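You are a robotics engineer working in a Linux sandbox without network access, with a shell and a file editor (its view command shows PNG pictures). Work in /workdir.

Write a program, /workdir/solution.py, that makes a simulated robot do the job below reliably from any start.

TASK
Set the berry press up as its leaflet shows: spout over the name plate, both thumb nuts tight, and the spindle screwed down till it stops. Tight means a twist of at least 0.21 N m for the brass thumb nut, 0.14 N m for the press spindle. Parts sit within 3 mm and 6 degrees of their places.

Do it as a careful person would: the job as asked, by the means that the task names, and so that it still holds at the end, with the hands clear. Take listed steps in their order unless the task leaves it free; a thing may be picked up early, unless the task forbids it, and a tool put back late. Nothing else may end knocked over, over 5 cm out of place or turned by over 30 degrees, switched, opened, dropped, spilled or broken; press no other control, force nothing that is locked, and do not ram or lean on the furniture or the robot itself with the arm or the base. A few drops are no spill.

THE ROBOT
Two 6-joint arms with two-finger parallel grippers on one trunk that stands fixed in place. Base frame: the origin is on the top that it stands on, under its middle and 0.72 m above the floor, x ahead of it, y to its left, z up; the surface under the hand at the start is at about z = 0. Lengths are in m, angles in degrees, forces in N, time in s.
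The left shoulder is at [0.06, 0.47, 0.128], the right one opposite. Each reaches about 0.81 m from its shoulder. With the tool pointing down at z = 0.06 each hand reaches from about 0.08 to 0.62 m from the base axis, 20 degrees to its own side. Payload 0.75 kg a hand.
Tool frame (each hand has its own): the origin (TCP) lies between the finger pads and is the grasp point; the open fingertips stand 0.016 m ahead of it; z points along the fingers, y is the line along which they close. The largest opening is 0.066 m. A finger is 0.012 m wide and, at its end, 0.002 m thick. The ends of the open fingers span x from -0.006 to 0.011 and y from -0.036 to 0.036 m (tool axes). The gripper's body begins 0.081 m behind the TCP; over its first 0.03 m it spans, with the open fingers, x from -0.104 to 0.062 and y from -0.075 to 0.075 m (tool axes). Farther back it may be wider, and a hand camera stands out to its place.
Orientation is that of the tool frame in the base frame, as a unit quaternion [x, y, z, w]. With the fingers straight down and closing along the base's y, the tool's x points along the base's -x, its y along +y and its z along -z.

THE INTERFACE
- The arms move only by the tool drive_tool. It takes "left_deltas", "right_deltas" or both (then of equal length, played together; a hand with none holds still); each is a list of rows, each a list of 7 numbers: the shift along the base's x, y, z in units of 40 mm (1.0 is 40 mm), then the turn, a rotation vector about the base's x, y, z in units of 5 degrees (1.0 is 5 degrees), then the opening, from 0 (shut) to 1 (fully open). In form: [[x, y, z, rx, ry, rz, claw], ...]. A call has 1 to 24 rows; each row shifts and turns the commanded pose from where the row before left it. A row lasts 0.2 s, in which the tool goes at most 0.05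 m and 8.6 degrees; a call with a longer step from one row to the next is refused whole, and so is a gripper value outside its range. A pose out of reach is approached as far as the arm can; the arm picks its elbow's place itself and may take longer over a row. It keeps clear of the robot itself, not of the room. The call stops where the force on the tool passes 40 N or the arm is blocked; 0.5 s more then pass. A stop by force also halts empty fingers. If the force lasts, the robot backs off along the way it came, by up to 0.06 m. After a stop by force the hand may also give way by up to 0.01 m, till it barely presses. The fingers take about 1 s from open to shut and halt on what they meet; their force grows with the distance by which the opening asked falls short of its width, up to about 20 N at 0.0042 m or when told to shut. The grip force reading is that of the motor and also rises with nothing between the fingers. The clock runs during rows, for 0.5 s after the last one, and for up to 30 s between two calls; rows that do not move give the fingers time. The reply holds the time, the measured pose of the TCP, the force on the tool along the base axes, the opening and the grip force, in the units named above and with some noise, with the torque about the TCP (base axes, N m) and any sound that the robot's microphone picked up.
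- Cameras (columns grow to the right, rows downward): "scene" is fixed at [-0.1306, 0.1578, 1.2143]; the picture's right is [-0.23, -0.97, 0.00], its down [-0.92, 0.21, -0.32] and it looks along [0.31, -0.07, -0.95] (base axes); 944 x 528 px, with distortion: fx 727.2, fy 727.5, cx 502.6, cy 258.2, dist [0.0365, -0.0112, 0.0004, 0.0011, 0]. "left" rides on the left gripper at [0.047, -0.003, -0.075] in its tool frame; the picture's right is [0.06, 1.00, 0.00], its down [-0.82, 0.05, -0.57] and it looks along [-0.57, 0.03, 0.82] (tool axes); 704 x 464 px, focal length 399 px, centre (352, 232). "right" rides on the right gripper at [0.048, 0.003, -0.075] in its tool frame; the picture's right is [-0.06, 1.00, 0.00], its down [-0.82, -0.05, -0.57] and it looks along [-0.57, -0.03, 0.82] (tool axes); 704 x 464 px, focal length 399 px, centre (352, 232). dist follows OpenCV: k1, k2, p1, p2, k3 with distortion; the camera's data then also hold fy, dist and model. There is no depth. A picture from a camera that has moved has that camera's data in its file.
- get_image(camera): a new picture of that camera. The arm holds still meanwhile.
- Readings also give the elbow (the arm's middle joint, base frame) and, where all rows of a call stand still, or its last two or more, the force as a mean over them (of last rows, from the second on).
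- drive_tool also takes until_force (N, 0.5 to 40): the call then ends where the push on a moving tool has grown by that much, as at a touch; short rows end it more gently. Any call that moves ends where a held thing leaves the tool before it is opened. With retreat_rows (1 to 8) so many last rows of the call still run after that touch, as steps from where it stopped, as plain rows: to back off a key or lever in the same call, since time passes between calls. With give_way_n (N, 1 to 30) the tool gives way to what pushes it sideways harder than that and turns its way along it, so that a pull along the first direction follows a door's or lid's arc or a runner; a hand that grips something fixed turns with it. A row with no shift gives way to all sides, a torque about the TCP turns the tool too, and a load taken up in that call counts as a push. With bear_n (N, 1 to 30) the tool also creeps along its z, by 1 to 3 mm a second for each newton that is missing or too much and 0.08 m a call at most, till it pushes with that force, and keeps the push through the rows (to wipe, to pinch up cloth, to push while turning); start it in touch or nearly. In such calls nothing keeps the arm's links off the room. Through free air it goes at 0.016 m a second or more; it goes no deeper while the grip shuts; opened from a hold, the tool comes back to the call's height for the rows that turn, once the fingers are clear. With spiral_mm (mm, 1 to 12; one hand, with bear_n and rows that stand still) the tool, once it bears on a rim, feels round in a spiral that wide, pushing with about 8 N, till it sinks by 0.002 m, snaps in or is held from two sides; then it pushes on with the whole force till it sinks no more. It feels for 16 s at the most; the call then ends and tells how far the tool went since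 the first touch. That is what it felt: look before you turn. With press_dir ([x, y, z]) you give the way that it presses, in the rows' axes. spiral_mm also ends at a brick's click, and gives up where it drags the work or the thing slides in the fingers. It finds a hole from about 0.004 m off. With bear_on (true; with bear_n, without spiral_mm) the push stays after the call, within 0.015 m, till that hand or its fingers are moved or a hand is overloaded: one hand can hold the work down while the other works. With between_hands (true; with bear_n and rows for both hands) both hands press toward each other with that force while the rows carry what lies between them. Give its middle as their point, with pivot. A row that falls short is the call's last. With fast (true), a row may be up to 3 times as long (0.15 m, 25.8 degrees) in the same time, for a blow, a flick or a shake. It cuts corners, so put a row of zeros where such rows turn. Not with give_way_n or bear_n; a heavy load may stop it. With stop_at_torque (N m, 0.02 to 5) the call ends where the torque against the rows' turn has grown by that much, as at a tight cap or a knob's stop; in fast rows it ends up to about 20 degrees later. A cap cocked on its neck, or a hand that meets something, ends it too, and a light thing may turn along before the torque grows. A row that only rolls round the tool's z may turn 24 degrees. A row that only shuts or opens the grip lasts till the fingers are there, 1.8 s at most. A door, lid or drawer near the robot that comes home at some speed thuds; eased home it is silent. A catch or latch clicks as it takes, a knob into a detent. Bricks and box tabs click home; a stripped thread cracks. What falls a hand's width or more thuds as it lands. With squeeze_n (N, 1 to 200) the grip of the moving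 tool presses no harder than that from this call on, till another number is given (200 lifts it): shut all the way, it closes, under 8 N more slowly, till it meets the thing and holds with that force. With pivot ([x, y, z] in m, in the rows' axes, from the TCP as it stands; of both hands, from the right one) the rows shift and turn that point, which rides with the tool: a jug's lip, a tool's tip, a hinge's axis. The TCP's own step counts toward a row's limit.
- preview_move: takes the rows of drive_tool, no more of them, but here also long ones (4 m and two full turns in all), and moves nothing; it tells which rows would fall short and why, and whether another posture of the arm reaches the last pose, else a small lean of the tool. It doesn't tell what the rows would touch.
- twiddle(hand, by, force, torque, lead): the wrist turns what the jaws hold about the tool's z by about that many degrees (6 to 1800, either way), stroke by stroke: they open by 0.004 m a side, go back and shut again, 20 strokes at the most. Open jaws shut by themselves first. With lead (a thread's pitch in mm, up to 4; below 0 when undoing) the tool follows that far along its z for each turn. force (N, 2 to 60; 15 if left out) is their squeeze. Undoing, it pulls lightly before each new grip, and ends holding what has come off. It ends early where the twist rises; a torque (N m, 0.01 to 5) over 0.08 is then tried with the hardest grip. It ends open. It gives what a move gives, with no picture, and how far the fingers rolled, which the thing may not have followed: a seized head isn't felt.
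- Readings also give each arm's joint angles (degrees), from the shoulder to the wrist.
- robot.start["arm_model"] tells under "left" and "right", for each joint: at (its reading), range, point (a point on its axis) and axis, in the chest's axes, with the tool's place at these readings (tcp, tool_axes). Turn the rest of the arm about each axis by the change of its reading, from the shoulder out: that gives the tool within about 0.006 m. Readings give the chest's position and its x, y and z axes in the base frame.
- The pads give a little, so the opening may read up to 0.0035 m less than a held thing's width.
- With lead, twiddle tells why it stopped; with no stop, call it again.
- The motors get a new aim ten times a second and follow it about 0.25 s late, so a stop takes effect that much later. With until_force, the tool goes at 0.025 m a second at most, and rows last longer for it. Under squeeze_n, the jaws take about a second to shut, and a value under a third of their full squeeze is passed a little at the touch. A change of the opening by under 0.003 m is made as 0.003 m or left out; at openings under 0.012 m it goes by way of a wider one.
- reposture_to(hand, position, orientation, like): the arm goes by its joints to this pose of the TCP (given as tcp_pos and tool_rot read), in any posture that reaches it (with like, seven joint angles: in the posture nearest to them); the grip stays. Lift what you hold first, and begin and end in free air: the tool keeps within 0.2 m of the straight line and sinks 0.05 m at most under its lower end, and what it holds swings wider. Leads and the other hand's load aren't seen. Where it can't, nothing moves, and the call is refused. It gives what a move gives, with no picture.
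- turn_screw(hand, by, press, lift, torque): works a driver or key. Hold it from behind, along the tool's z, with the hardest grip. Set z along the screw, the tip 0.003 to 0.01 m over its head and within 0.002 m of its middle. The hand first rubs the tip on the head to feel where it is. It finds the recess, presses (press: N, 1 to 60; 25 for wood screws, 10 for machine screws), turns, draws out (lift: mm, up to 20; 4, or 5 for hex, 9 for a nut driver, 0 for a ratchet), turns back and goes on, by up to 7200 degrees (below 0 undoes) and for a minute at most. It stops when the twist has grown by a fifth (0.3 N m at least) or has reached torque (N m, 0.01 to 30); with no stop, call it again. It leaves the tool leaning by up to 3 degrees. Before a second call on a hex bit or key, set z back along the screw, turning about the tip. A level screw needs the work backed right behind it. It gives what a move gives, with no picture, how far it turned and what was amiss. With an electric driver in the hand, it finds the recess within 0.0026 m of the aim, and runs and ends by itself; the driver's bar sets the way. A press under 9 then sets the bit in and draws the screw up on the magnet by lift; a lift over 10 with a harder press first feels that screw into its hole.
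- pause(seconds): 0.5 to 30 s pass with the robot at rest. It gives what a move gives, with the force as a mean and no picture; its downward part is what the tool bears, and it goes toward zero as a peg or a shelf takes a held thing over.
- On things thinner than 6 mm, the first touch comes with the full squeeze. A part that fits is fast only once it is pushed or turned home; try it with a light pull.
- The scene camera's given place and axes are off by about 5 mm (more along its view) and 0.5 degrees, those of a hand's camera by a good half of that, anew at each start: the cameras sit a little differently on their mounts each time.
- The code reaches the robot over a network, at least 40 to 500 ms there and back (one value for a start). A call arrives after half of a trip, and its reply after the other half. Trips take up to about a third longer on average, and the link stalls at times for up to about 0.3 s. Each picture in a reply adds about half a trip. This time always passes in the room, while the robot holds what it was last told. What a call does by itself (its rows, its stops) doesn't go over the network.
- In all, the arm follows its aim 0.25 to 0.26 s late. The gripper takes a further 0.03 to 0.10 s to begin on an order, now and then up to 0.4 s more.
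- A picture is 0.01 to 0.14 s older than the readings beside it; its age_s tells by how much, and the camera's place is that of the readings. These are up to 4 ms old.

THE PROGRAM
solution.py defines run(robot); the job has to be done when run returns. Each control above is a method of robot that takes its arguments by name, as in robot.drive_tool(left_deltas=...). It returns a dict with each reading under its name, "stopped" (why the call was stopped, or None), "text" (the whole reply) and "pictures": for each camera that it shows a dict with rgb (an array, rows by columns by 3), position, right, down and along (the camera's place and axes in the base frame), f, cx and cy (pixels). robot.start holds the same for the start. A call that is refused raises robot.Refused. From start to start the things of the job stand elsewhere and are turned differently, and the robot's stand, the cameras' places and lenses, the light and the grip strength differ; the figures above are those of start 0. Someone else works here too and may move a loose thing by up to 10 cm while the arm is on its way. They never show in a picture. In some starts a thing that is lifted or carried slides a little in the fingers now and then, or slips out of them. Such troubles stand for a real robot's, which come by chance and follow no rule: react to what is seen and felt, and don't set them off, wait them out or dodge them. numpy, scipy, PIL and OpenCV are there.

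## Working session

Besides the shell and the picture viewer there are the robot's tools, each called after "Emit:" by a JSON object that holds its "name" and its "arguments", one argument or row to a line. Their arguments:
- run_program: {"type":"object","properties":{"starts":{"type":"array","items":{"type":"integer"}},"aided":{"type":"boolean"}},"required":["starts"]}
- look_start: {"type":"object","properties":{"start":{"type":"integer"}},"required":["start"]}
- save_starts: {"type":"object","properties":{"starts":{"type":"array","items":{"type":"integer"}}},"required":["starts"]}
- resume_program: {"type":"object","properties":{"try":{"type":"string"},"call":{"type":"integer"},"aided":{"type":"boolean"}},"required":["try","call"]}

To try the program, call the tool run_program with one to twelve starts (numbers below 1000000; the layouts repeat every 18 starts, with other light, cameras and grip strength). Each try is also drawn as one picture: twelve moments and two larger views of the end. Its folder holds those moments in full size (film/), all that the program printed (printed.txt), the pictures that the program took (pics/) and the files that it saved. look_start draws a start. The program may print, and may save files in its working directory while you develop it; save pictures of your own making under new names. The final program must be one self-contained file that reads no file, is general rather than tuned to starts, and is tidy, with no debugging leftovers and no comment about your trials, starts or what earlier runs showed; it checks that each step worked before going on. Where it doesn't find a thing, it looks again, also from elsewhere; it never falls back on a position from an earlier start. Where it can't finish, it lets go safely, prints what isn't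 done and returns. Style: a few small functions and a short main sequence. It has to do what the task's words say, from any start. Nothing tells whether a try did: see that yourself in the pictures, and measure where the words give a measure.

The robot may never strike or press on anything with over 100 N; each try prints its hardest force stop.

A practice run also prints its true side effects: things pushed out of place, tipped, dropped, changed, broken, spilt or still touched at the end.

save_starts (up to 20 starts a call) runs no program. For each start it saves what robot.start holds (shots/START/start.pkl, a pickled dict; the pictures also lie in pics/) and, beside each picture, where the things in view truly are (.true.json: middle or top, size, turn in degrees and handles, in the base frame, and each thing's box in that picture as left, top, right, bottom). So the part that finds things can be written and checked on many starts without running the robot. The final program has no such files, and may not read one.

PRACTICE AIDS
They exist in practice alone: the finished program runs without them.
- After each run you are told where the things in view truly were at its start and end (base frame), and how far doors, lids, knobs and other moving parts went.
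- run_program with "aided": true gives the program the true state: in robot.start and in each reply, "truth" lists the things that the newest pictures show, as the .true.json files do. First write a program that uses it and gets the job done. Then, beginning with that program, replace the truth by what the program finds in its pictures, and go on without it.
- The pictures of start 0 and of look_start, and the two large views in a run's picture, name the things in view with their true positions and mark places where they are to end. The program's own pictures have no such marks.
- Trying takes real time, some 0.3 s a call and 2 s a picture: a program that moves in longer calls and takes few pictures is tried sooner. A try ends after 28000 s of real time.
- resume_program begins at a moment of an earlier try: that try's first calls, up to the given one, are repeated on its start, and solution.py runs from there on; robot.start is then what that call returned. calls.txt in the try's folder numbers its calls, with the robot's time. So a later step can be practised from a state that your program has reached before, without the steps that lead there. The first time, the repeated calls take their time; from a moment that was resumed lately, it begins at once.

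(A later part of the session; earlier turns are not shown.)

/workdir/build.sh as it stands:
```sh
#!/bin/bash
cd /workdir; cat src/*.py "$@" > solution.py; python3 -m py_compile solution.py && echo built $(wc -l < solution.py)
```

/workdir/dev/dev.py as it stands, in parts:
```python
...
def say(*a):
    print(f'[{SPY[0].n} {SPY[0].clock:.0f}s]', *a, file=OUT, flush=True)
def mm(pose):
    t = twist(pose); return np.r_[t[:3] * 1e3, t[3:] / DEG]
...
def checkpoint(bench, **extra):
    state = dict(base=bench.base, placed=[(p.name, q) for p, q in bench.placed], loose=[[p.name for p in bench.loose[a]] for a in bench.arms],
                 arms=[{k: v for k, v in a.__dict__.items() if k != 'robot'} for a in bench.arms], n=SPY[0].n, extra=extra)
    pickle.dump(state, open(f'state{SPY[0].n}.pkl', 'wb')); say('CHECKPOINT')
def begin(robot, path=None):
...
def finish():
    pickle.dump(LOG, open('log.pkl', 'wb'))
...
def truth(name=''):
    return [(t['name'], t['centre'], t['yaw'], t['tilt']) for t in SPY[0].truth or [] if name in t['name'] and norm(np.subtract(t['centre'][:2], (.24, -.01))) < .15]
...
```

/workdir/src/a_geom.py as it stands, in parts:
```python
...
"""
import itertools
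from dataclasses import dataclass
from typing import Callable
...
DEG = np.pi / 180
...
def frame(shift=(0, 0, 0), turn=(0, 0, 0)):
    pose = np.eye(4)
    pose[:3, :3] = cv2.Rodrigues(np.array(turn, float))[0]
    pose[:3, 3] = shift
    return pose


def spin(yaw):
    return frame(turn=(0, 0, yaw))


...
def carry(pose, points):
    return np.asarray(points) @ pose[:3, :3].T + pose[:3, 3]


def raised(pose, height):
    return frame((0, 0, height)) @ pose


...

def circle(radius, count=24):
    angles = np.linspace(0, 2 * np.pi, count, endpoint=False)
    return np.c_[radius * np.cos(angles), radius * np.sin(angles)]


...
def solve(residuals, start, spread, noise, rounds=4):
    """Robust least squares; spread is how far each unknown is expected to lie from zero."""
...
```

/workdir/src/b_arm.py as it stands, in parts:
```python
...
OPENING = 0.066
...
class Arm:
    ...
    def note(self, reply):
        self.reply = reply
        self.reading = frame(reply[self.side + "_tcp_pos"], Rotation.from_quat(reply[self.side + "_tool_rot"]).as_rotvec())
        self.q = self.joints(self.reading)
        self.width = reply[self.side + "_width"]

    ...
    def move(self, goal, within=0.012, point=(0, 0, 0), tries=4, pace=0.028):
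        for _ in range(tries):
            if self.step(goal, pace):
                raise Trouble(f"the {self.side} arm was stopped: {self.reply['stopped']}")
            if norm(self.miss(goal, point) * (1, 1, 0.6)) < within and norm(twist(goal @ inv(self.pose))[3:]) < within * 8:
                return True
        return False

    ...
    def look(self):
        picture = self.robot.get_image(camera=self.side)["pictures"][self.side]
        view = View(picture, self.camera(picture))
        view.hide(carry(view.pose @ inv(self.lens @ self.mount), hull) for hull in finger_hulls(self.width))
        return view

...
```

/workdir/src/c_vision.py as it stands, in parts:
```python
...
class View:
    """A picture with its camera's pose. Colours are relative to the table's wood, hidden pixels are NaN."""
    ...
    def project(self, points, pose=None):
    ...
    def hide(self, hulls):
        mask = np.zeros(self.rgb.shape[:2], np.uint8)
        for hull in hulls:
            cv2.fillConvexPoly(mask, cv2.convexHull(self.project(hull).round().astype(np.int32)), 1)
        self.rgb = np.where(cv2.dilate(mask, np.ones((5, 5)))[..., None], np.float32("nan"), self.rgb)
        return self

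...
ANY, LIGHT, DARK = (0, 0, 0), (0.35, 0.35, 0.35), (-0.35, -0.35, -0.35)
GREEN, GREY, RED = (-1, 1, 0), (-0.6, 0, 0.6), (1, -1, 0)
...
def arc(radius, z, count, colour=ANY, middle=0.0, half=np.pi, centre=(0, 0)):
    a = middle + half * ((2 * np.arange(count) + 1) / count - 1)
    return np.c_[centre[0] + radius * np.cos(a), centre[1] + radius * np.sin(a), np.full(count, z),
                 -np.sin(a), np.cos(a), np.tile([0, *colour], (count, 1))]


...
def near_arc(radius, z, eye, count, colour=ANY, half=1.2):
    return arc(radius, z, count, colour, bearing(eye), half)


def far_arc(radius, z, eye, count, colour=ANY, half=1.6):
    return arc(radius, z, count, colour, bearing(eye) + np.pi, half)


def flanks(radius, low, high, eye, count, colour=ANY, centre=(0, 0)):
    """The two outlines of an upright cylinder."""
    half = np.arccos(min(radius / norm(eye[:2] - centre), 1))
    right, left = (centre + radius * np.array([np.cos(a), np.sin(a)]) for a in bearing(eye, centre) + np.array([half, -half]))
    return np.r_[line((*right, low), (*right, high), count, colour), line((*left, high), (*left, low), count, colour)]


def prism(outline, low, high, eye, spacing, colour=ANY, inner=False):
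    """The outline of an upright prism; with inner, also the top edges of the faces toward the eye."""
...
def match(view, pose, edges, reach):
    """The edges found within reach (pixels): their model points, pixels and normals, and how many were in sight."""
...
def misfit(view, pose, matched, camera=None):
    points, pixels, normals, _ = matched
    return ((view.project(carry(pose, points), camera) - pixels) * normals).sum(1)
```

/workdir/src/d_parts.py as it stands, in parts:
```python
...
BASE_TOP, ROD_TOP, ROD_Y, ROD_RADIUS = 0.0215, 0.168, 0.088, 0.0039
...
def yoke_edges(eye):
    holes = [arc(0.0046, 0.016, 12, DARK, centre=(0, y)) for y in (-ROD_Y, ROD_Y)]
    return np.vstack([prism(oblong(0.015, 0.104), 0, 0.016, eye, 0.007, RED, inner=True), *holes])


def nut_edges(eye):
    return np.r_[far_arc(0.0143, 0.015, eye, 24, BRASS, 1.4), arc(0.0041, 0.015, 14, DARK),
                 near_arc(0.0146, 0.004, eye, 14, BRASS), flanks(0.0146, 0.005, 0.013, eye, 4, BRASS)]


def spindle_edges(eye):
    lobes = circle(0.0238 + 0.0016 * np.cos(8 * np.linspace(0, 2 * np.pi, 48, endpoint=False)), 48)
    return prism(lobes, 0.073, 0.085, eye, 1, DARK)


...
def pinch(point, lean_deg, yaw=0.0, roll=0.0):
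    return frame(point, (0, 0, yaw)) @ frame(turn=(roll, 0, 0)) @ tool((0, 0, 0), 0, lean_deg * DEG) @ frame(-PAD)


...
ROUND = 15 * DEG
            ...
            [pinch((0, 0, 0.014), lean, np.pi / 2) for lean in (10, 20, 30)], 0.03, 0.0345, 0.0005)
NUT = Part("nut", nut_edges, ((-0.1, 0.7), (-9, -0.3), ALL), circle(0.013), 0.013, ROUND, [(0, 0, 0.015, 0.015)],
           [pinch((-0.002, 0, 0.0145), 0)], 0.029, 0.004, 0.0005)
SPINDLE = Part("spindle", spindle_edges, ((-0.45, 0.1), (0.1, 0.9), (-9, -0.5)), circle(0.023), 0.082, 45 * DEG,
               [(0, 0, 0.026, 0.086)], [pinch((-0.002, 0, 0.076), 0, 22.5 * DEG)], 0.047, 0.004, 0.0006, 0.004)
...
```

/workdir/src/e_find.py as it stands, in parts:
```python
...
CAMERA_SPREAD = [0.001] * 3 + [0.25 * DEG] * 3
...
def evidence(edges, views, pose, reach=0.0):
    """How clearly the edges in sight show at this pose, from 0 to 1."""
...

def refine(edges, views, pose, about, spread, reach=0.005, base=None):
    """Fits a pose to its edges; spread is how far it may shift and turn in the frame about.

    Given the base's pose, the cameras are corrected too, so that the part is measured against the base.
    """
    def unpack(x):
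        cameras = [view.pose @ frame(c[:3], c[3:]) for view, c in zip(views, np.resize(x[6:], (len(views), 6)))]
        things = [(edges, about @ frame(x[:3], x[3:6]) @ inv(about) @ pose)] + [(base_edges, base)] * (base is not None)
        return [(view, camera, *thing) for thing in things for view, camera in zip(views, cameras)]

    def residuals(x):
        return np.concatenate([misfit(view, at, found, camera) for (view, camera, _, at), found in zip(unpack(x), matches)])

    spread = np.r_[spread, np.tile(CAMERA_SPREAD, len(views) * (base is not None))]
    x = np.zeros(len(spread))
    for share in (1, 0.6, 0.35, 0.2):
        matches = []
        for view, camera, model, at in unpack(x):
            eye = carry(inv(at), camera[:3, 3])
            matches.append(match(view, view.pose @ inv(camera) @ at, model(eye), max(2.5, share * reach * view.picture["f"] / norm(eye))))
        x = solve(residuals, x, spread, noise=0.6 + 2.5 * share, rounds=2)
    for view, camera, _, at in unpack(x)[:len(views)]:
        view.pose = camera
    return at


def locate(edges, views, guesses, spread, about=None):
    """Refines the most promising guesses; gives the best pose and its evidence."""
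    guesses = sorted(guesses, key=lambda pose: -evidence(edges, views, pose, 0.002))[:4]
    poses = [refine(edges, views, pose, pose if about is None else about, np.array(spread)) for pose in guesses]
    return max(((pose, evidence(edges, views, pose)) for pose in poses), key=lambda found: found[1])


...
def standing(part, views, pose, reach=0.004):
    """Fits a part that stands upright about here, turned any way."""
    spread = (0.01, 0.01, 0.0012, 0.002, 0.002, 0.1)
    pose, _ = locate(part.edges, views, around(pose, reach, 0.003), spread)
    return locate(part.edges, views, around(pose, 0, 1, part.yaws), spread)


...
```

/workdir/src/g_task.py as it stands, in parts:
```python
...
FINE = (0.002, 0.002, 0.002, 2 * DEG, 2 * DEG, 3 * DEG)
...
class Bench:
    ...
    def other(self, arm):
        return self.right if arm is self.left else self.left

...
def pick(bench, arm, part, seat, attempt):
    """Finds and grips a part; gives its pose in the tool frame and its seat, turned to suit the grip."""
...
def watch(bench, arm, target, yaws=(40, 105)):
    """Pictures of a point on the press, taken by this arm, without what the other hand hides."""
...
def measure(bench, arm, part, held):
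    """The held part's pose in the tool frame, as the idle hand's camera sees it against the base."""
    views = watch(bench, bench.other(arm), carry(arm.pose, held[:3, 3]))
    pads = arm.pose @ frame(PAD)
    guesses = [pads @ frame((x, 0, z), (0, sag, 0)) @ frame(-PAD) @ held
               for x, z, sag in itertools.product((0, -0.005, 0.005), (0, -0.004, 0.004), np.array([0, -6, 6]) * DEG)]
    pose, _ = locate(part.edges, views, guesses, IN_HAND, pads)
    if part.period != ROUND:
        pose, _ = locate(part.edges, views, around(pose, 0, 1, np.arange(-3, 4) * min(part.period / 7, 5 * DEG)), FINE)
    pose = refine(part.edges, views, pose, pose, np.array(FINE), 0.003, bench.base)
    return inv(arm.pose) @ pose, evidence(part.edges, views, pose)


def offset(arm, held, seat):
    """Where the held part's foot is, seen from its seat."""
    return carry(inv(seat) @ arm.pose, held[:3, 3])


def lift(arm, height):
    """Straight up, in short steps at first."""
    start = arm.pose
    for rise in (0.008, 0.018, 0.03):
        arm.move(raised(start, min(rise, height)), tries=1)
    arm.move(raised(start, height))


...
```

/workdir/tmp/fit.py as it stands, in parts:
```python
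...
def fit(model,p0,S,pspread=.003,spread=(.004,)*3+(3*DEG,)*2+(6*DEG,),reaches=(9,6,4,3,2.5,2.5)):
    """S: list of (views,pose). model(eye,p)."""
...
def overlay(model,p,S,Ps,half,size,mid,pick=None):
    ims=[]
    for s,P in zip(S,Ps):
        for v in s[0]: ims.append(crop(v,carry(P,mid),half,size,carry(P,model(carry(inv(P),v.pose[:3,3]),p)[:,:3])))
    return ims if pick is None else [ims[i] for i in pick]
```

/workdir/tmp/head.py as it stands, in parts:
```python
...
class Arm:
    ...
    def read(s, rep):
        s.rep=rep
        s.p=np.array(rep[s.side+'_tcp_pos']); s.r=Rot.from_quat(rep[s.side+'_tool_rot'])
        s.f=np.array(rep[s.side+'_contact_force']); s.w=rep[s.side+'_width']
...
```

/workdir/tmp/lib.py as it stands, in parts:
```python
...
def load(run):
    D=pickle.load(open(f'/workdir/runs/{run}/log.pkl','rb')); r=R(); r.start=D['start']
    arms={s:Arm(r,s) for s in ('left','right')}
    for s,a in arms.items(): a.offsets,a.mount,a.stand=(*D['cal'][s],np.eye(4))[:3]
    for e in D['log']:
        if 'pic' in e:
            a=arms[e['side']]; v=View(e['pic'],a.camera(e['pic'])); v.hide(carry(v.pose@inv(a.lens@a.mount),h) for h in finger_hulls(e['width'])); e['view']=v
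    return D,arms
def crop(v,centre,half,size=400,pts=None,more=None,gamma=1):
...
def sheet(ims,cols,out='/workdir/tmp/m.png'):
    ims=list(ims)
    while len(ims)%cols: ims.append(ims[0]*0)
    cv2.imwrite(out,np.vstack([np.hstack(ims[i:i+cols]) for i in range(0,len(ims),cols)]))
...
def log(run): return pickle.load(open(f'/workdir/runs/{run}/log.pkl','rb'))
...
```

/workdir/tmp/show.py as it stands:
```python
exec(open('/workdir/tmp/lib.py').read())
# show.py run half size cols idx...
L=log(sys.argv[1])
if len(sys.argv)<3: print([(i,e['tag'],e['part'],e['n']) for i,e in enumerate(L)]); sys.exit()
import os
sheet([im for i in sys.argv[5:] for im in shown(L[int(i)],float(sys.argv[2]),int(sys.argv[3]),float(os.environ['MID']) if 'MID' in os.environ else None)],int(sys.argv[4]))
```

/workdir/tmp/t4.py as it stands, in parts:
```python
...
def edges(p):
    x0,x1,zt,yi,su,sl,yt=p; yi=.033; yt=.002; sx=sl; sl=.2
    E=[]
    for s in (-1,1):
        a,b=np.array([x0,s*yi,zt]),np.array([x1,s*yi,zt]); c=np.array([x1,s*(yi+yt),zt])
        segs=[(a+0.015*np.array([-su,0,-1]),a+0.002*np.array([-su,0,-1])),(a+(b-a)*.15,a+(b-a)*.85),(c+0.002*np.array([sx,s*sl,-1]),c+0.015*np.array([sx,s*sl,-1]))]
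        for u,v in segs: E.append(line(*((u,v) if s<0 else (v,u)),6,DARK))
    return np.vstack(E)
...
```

View /workdir/tmp/m1.png

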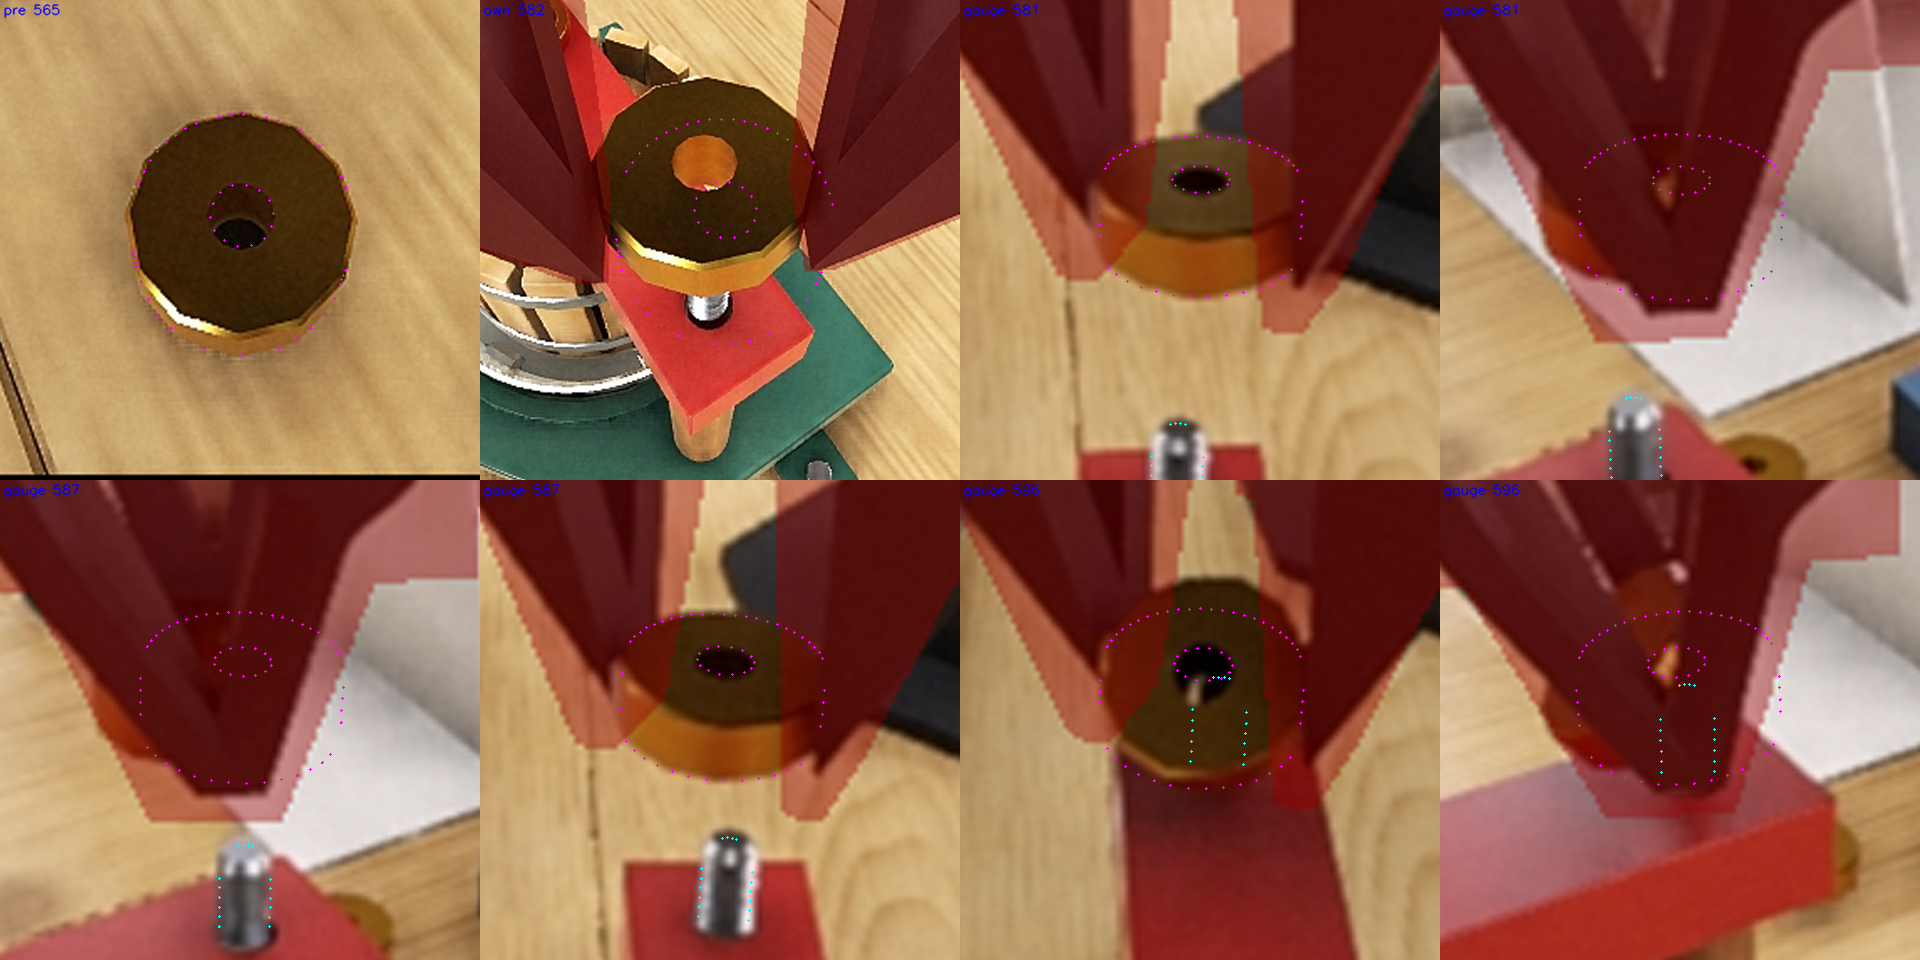

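```bash
cd /workdir && cat > tmp/t13.py <<'EOF'
exec(open('/workdir/tmp/fit.py').read())
L=log('023_start0'); base=L[1]['base']
def nut(eye,p):
    R,Rt,h0,h1,rb=p
    ring=lambda r:carry(spin(15*DEG),np.c_[circle(r,12),np.zeros(12)])[:,:2]
    E=prism(ring(R),h0,h1,eye,.0027,ANY)
    T=prism(ring(Rt),.015,.015,eye,.0027,ANY)
    near=(T[:,:2]@eye[:2])>.3*norm(eye[:2])*Rt
    return np.r_[E,T[near],arc(rb,.015,16)]
def raw(e):
    return [View(pic,pose) for pic,pose,m in e['views']]
own=raw(L[2]); obs=raw(L[1])[:1]
P=L[2]['pose']; p0=[.015,.0142,.007,.0142,.0041]
S=[]
for V,P in ((raw(L[0]),L[0]['pose']),(own+obs,P)):
    G=[frame((x,y,z))@P@spin(a*DEG) for x in np.arange(-.006,.0061,.002) for y in np.arange(-.006,.0061,.002) for z in (-.002,0,.002,.004) for a in (0,10,20)]
    Q,c=locate(lambda e:nut(e,p0),V,G,(.002,.002,.002,.02,.02,.1)); print(mm(inv(P)@Q),c); S.append((V,Q))
p,Ps=fit(nut,p0,S,.001,spread=(.003,.003,.002,.02,.02,.1),reaches=(8,5,4,3,2.5))
for P,s in zip(Ps,S): print(mm(inv(base)@P),mm(inv(s[1])@P),evidence(lambda e:nut(e,p),s[0],P))
st=pickle.load(open('/workdir/runs/023_start0/state587.pkl','rb')); a=st['arms'][1]
print('in hand',mm(a['lens']@a['mount']@inv(own[0].pose)@Ps[1]))
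ims=overlay(nut,p,S,Ps,.022,600,(0,0,.008))
L2=log('022_start0'); V=raw(L2[12])
ims+=[crop(V[1],(.268,-.215,.008),.022,600),crop(V[0],(.268,-.215,.008),.022,600),crop(raw(L[5])[0],carry(L[5]['pose'],(0,0,.015)),.03,600)]
sheet(ims,3)
EOF
python3 tmp/t13.py
```

```text
[-0.6  0.2  0.9  0.1  0.5  9.4] 0.8672944637734133
[ 5.1  1.9  2.8 -1.7  1.5  6.6] 0.9182765582222691
dims [15.01 14.38  5.45 14.21  4.31] n 196 inl 0.84
[  43.3 -190.5   -0.9    0.1    1.    75.4] [ 0.2  0.1 -0.4  0.5  0.3  0.4] 0.8708434112339747
[ -2.7 -89.7 196.2  -0.7  -0.   69.5] [-0.2 -0.   0.2 -0.3  1.   2.7] 0.9166113762404954
in hand [ -1.4  -0.2  17.4  14.4 179.1   0.8]
```

View /workdir/tmp/m.png

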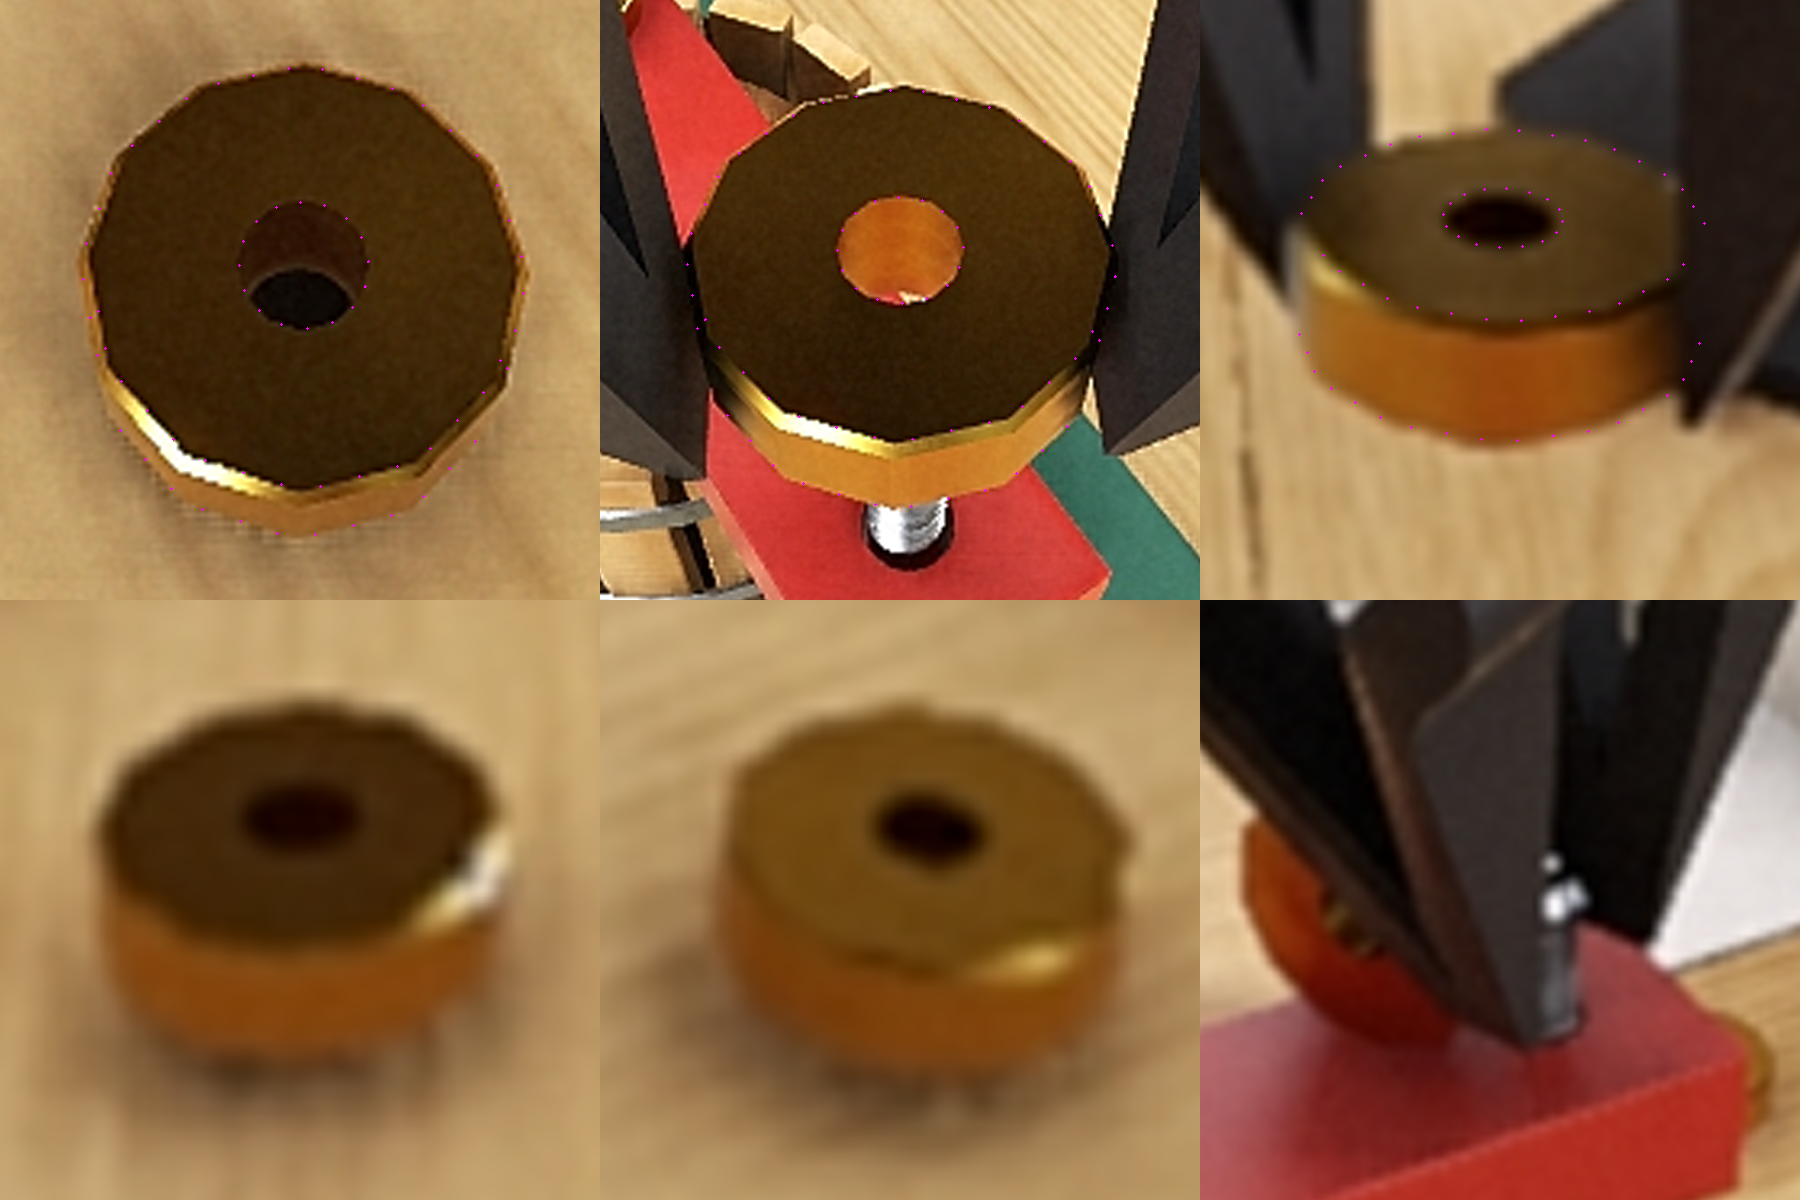

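```bash
cd /workdir && python3 - <<'EOF'
p='src/a_geom.py'; s=open(p).read()
s=s.replace('''def circle(radius, count=24):
    angles = np.linspace(0, 2 * np.pi, count, endpoint=False)''','''def circle(radius, count=24, first=0.0):
    angles = first + np.linspace(0, 2 * np.pi, count, endpoint=False)''')
s=s.replace("import itertools\n","import copy\nimport itertools\n")
open(p,'w').write(s)

p='src/d_parts.py'; s=open(p).read()
a=s.index('def nut_edges'); b=s.index('def spindle_edges')
s=s[:a]+'''def nut_edges(eye):
    face = prism(circle(0.0144, 12, 15 * DEG), 0.015, 0.015, eye, 0.0027, DARK)
    return np.r_[prism(circle(0.015, 12, 15 * DEG), 0.0054, 0.0142, eye, 0.0027), arc(0.0043, 0.015, 16),
                 face[face[:, :2] @ eye[:2] > 0.004 * norm(eye[:2])]]


'''+s[b:]
s=s.replace("circle(0.013), 0.013, ROUND, [(0, 0, 0.015, 0.015)]","circle(0.013), 0.013, 30 * DEG, [(0, 0, 0.015, 0.015)]")
s=s.replace("[pinch((-0.002, 0, 0.0145), 0)]","[pinch((-0.002, 0, 0.014), 0)]")
open(p,'w').write(s)

p='src/e_find.py'; s=open(p).read()
a=s.index('def refine'); b=s.index('def locate')
s=s[:a]+'''def refine(edges, views, pose, about, spread, reach=0.005, base=None):
    """Fits a pose to its edges; spread is how far it may shift and turn in the frame about.

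    Given the base's pose, the cameras are corrected too, so that the part is measured against the base.
    """
    def unpack(x):
        cameras = [view.pose @ frame(c[:3], c[3:]) for view, c in zip(views, np.resize(x[6:], (len(views), 6)))]
        at = about @ frame(x[:3], x[3:6]) @ inv(about) @ pose
        return ([(view, camera, edges, at) for view, camera in zip(views, cameras)]
                + [(view, camera, base_edges, base) for view, camera in zip(behind, cameras)])

    def residuals(x):
        return np.concatenate([misfit(view, at, found, camera) for (view, camera, _, at), found in zip(unpack(x), matches)])

    behind = [copy.copy(view).hide([carry(pose, edges(carry(inv(pose), view.pose[:3, 3]))[:, :3])])
              for view in views if base is not None]
    spread = np.r_[spread, np.tile(CAMERA_SPREAD, len(behind))]
    x = np.zeros(len(spread))
    for share in (1, 0.6, 0.35, 0.2):
        matches = []
        for view, camera, model, at in unpack(x):
            eye = carry(inv(at), camera[:3, 3])
            matches.append(match(view, view.pose @ inv(camera) @ at, model(eye), max(2.5, share * reach * view.picture["f"] / norm(eye))))
        x = solve(residuals, x, spread, noise=0.6 + 2.5 * share, rounds=2)
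    for view, camera, _, at in unpack(x)[:len(views)]:
        view.pose = camera
    return at


'''+s[b:]
open(p,'w').write(s)

p='src/g_task.py'; s=open(p).read()
s=s.replace("views = watch(bench, bench.other(arm), carry(arm.pose, held[:3, 3]))","views = watch(bench, bench.other(arm), carry(arm.pose, held[:3, 3])) + [arm.look()]")
open(p,'w').write(s)
EOF
cat > dev/e1.py <<'EOF'
def gauge(bench, arm, part, pose, tag=''):
    views = watch(bench, bench.other(arm), carry(pose, (0, 0, part.face_z))) + [arm.look()]
    p, c = locate(part.edges, views, [raised(pose, z) @ spin(y) for z in np.arange(-.014, .005, .002) for y in part.yaws], FINE)
    p = refine(part.edges, views, p, p, np.array(FINE), 0.003, bench.base)
    say('gauge', tag, mm(inv(bench.base) @ p), round(c, 2), 'in hand', mm(inv(arm.pose) @ p)[:3], truth(part.name))
    return p
def tw(arm, **kw):
    r = arm.robot.twiddle(hand=arm.side, **kw); arm.note(r); arm.play = np.zeros(6); arm.claw = min(arm.width / OPENING, 1)
    say('twiddle', kw, {k: v for k, v in r.items() if k not in ('text', 'pictures', 'truth') and not k.startswith(('left', 'right', 'chest'))}, arm.width, arm.q / DEG)
def touch(arm, held, seat):
    stalls = 0; T = []
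    while stalls < 3 and (height := offset(arm, held, seat)[2]) > 0:
        arm.move(raised(seat, height - (0.006 if height > .016 else 0.003)) @ inv(held), tries=1)
        stalls = stalls + 1 if offset(arm, held, seat)[2] > height - 0.0007 else 0
        T.append('(%.1f %.1f %.1f)' % tuple(offset(arm, held, seat) * 1e3))
    say('touch', *T)
def run(robot):
    bench, X = begin(robot, '/workdir/runs/022_start0/state550.pkl')
    try:
        def at(z, y=0): return bench.base @ frame((0, y, z))
        arm, part = bench.right, NUT
        held, seat = pick(bench, arm, part, at(.158, -ROD_Y), 0)
        lift(arm, .19 - (arm.pose @ held)[2, 3])
        arm.move(raised(seat, .037) @ inv(held), .005)
        held, _ = measure(bench, arm, part, held)
        arm.move(raised(seat, .025) @ inv(held), .003)
        held, _ = measure(bench, arm, part, held)
        checkpoint(bench, held=held, seat=seat)
        touch(arm, held, seat)
        pose = gauge(bench, arm, part, arm.pose @ held, 'on tip')
        checkpoint(bench, held=held, seat=seat, pose=pose)
        tw(arm, by=360, lead=1.25)
        pose = gauge(bench, arm, part, pose, '360')
        checkpoint(bench, held=held, seat=seat, pose=pose)
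        tw(arm, by=720, lead=1.25, torque=.26)
        pose = gauge(bench, arm, part, pose, '1080')
        checkpoint(bench, held=held, seat=seat, pose=pose)
    finally:
        finish()
EOF
./build.sh dev/dev.py dev/e1.py
```

```text
built 1064
```

Emit:
{"name": "resume_program", "arguments": {
  "try": "022_start0",
  "call": 550,
  "aided": true
}}

```text
start 0: the program ran to its end; ended at 1013 s after 67 calls; force stops 0; side effects: none; picture: runs/024_start0/film.png
truly, at the start (base frame, m): juice pan middle [0.17, 0.199, 0.013], turned -102.0 degrees; slatted press drum middle [0.213, 0.406, 0.038], turned -96.0 degrees; pressing plate middle [0.386, 0.297, 0.018], turned -108.0 degrees; pressure block middle [0.355, 0.16, 0.02], turned -90.0 degrees; red yoke middle [0.181, -0.3, 0.012], turned -96.0 degrees; oak column middle [0.325, -0.305, 0.082], turned -99.0 degrees; oak column middle [0.316, -0.365, 0.082], turned -99.0 degrees; press spindle middle [0.303, -0.449, 0.047], turned -99.0 degrees; brass thumb nut middle [0.274, -0.213, 0.008], turned -94.0 degrees; brass thumb nut middle [0.369, -0.23, 0.008], turned -120.0 degrees; carousel leaflet middle [0.485, -0.46, 0.133], turned 85.0 degrees; spindle holder middle [0.314, -0.38, 0.023], turned -99.0 degrees; press leaflet middle [0.572, 0.376, 0.133], turned -95.0 degrees
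truly, at the end (base frame, m): juice pan middle [0.236, -0.018, 0.037], turned -97.0 degrees; slatted press drum middle [0.253, -0.019, 0.066], turned -150.0 degrees; pressing plate middle [0.25, -0.02, 0.096], turned -121.0 degrees; pressure block middle [0.25, -0.019, 0.11], turned -95.0 degrees; red yoke middle [0.25, -0.019, 0.148], turned -95.0 degrees; oak column middle [0.242, -0.107, 0.08], turned -79.0 degrees; oak column middle [0.258, 0.069, 0.08], turned -82.0 degrees; press spindle middle [0.303, -0.449, 0.047], turned -99.0 degrees; brass thumb nut middle [0.242, -0.106, 0.165], turned -107.0 degrees; spindle holder middle [0.314, -0.38, 0.023], turned -99.0 degrees; carousel leaflet middle [0.485, -0.46, 0.133], turned 85.0 degrees
```

```bash
cd /workdir; cat runs/024_start0/dev.txt; python3 tmp/show.py 024_start0
```

```text
[559 819s] survey [('nut', [269.0, -214.0]), ('nut', [364.0, -232.0]), ('spindle', [295.0, -452.0])]
[562 826s] plan nut 1.29 tilt 0 yaws 69 54
[565 830s] pre-grasp [-0.7  0.3 -0.2  0.   0.2  0.4] 0.86
[572 838s] gripped 0.0291
[582 851s] measure nut moved [ 0.3 -0.   0.4  0.8  0.7  0.1] at [  0.5 -91.  194.5  -1.8  -0.2  60. ] 0.92
[588 858s] measure nut moved [ 0.2 -0.1  0.9 -0.3  0.1  0.5] at [ -0.5 -87.3 184.8   0.1   0.3  59.3] 0.92
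[588 858s] CHECKPOINT
[597 867s] touch (1.4 0.3 19.4) (-1.0 -0.2 11.8) (-0.6 0.7 7.6) (-0.1 -0.5 6.9) (0.4 0.6 3.6) (0.0 0.2 1.7) (0.1 0.2 1.6) (0.5 0.2 0.0) (0.8 0.2 -3.1)
[602 872s] gauge on tip [ -0.4 -87.9 160.   -0.9   0.4  69. ] 0.9 in hand [ 3.7  0.1 16. ] [('brass thumb nut', [0.242, -0.106, 0.169], -113.0, 0)]
[602 872s] CHECKPOINT
[603 928s] twiddle {'by': 360, 'lead': 1.25} {'stopped': None, 'clock': 927.5, 'fingers rolled': 360.0, 'strokes': 5} 0.066 [63.2 19.4 77.5  3.1 79.5 17.6]
[608 933s] gauge 360 [ -0.5 -88.2 158.7  -0.6   0.5  84.3] 0.93 in hand [ 1.7  0.1 20.9] [('brass thumb nut', [0.242, -0.106, 0.168], -115.0, 0)]
[608 933s] CHECKPOINT
[609 1005s] twiddle {'by': 720, 'lead': 1.25, 'torque': 0.26} {'stopped': None, 'clock': 1004.8, 'fingers rolled': 720.0, 'strokes': 6} 0.066 [ 63.9  19.3  79.1   1.9  77.9 -72.5]
[617 1013s] gauge 1080 [  0.  -87.7 156.7  -0.9   0.4  93.3] 0.86 in hand [-0.5 -0.1 14.8] [('brass thumb nut', [0.242, -0.106, 0.165], -107.0, 0)]
[617 1013s] CHECKPOINT
[(0, 'pre', 'nut', 565), (1, 'gauge', 'nut', 582), (2, 'gauge', 'nut', 588), (3, 'gauge', 'nut', 602), (4, 'gauge', 'nut', 608), (5, 'gauge', 'nut', 617)]
```

```bash
cd /workdir; cat > tmp/t14.py <<'EOF'
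exec(open('/workdir/tmp/fit.py').read())
def raw(e): return [View(pic,pose) for pic,pose,m in e['views']]
ims=[]
c=np.array([.2945,-.4513,.05])
for run in ('022_start0','024_start0'):
  for e in log(run):
    for v in raw(e):
        u=v.project(c); d=norm(c-v.pose[:3,3])
        if 30<u[0]<674 and 30<u[1]<434 and (c-v.pose[:3,3])@v.pose[:3,2]>0: ims.append((d,crop(v,c,.055,480)))
D,arms=load('007_start0')
for e in D['log']:
    if 'view' in e:
        v=e['view']; u=v.project(c); d=norm(c-v.pose[:3,3])
        if 30<u[0]<674 and 30<u[1]<434 and d<.4: ims.append((d,crop(v,c,.055,480)))
ims.sort(key=lambda t:t[0]); print([round(d,2) for d,_ in ims])
sheet([im for _,im in ims[:8]],4)
EOF
python3 tmp/t14.py
```

```text
[np.float64(0.23), np.float64(0.25), np.float64(0.25), np.float64(0.26), np.float64(0.29), np.float64(0.3), np.float64(0.34), np.float64(0.38), np.float64(0.39), np.float64(0.59), np.float64(0.59), np.float64(0.6), np.float64(0.61), np.float64(0.61), np.float64(0.61), np.float64(0.61), np.float64(0.61), np.float64(0.62), np.float64(0.63), np.float64(0.63), np.float64(0.63), np.float64(0.64), np.float64(0.64), np.float64(0.64), np.float64(0.64), np.float64(0.66), np.float64(0.66), np.float64(0.67), np.float64(0.68), np.float64(0.68), np.float64(0.7), np.float64(0.7), np.float64(0.71), np.float64(0.72), np.float64(0.72), np.float64(0.73), np.float64(0.75), np.float64(0.75), np.float64(0.78), np.float64(0.79), np.float64(0.8)]
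```

View /workdir/tmp/m.png

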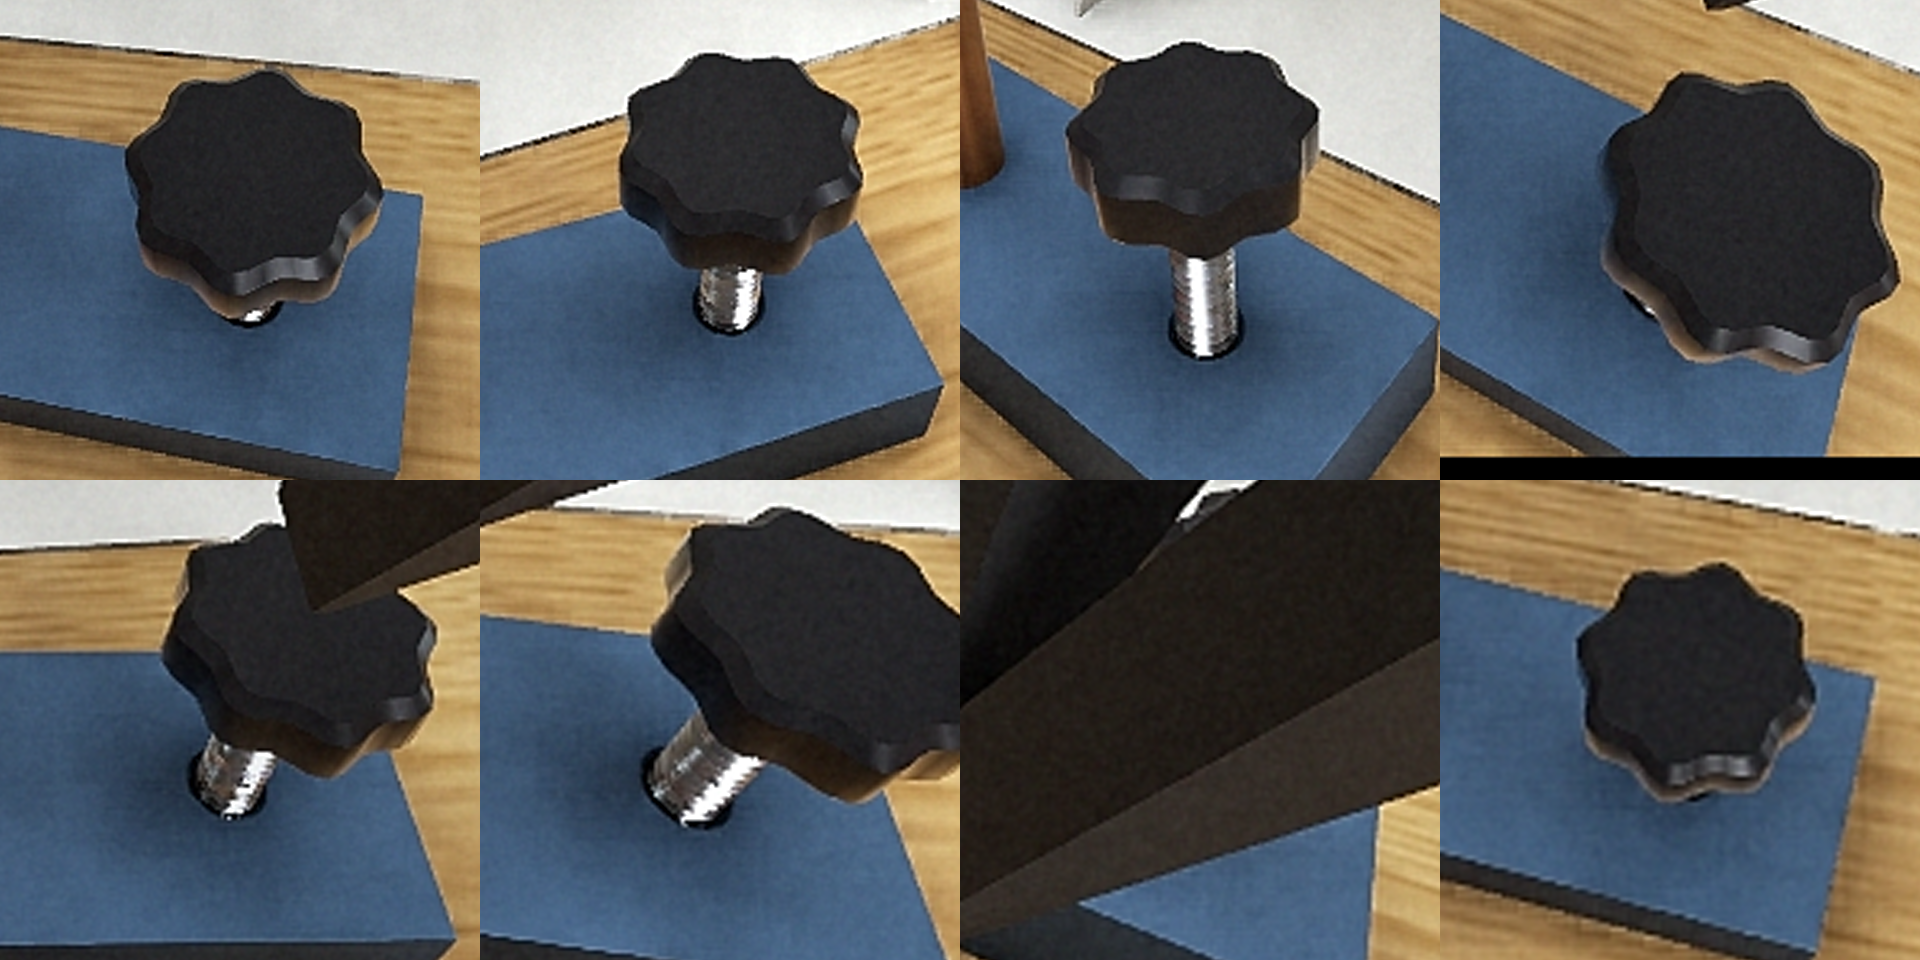

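```bash
cd /workdir && cat > tmp/t14.py <<'EOF'
exec(open('/workdir/tmp/fit.py').read())
def raw(e): return [View(pic,pose) for pic,pose,m in e['views']]
c=np.array([.2945,-.4513,.05]); V=[]
D,arms=load('007_start0')
for e in D['log']:
    if 'view' in e:
        v=e['view']; u=v.project(c); d=norm(c-v.pose[:3,3])
        if 30<u[0]<674 and 30<u[1]<434 and d<.32: V.append(v)
def sp(eye,p):
    R,A,lo,hi,r=p
    lobes=circle(R+A*np.cos(8*np.linspace(0,2*np.pi,48,endpoint=False)),48)
    return np.r_[prism(lobes,lo,hi,eye,1,DARK),flanks(r,.026,.045,eye,8*(eye[2]<2.2*norm(eye[:2])),ANY)]
p0=[.0238,.0016,.073,.085,.0075]
P,cl=standing(SPINDLE,V,frame((c[0],c[1],.004))); print(mm(P),cl,len(V))
S=[(V,P)]
p,Ps=fit(sp,p0,S,.003,spread=(.003,.003,.0001,.002,.002,.1),reaches=(6,4,3,2.5,2.5))
print(mm(Ps[0]))
ims=overlay(sp,p,S,Ps,.05,480,(0,0,.06))[:4]
L=log('022_start0'); e=L[17]
def bush(eye,p):
    R,h,ri=p
    return np.r_[near_arc(R,.016,eye,12,np.negative(RED)),far_arc(R,h,eye,12,np.negative(RED),1.2),arc(ri,h,16,DARK),yoke_edges(eye)]
S=[(raw(e),e['pose'])]
p,Ps=fit(bush,[.0115,.022,.008],S,.003,spread=(.0003,)*3+(.002,)*3,reaches=(6,4,3,2.5,2.5))
sheet(ims+overlay(bush,p,S,Ps,.025,480,(0,0,.02)),4)
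EOF
python3 tmp/t14.py
```

```text
[ 292.4 -453.4    2.     0.1    0.1   -9.4] 0.947118315464487 6
dims [23.54  1.65 73.45 85.14  6.66] n 326 inl 0.61
[ 292.4 -453.2    2.     0.2    0.1   -9.4]
dims [11.26 22.74  9.29] n 614 inl 0.66
```

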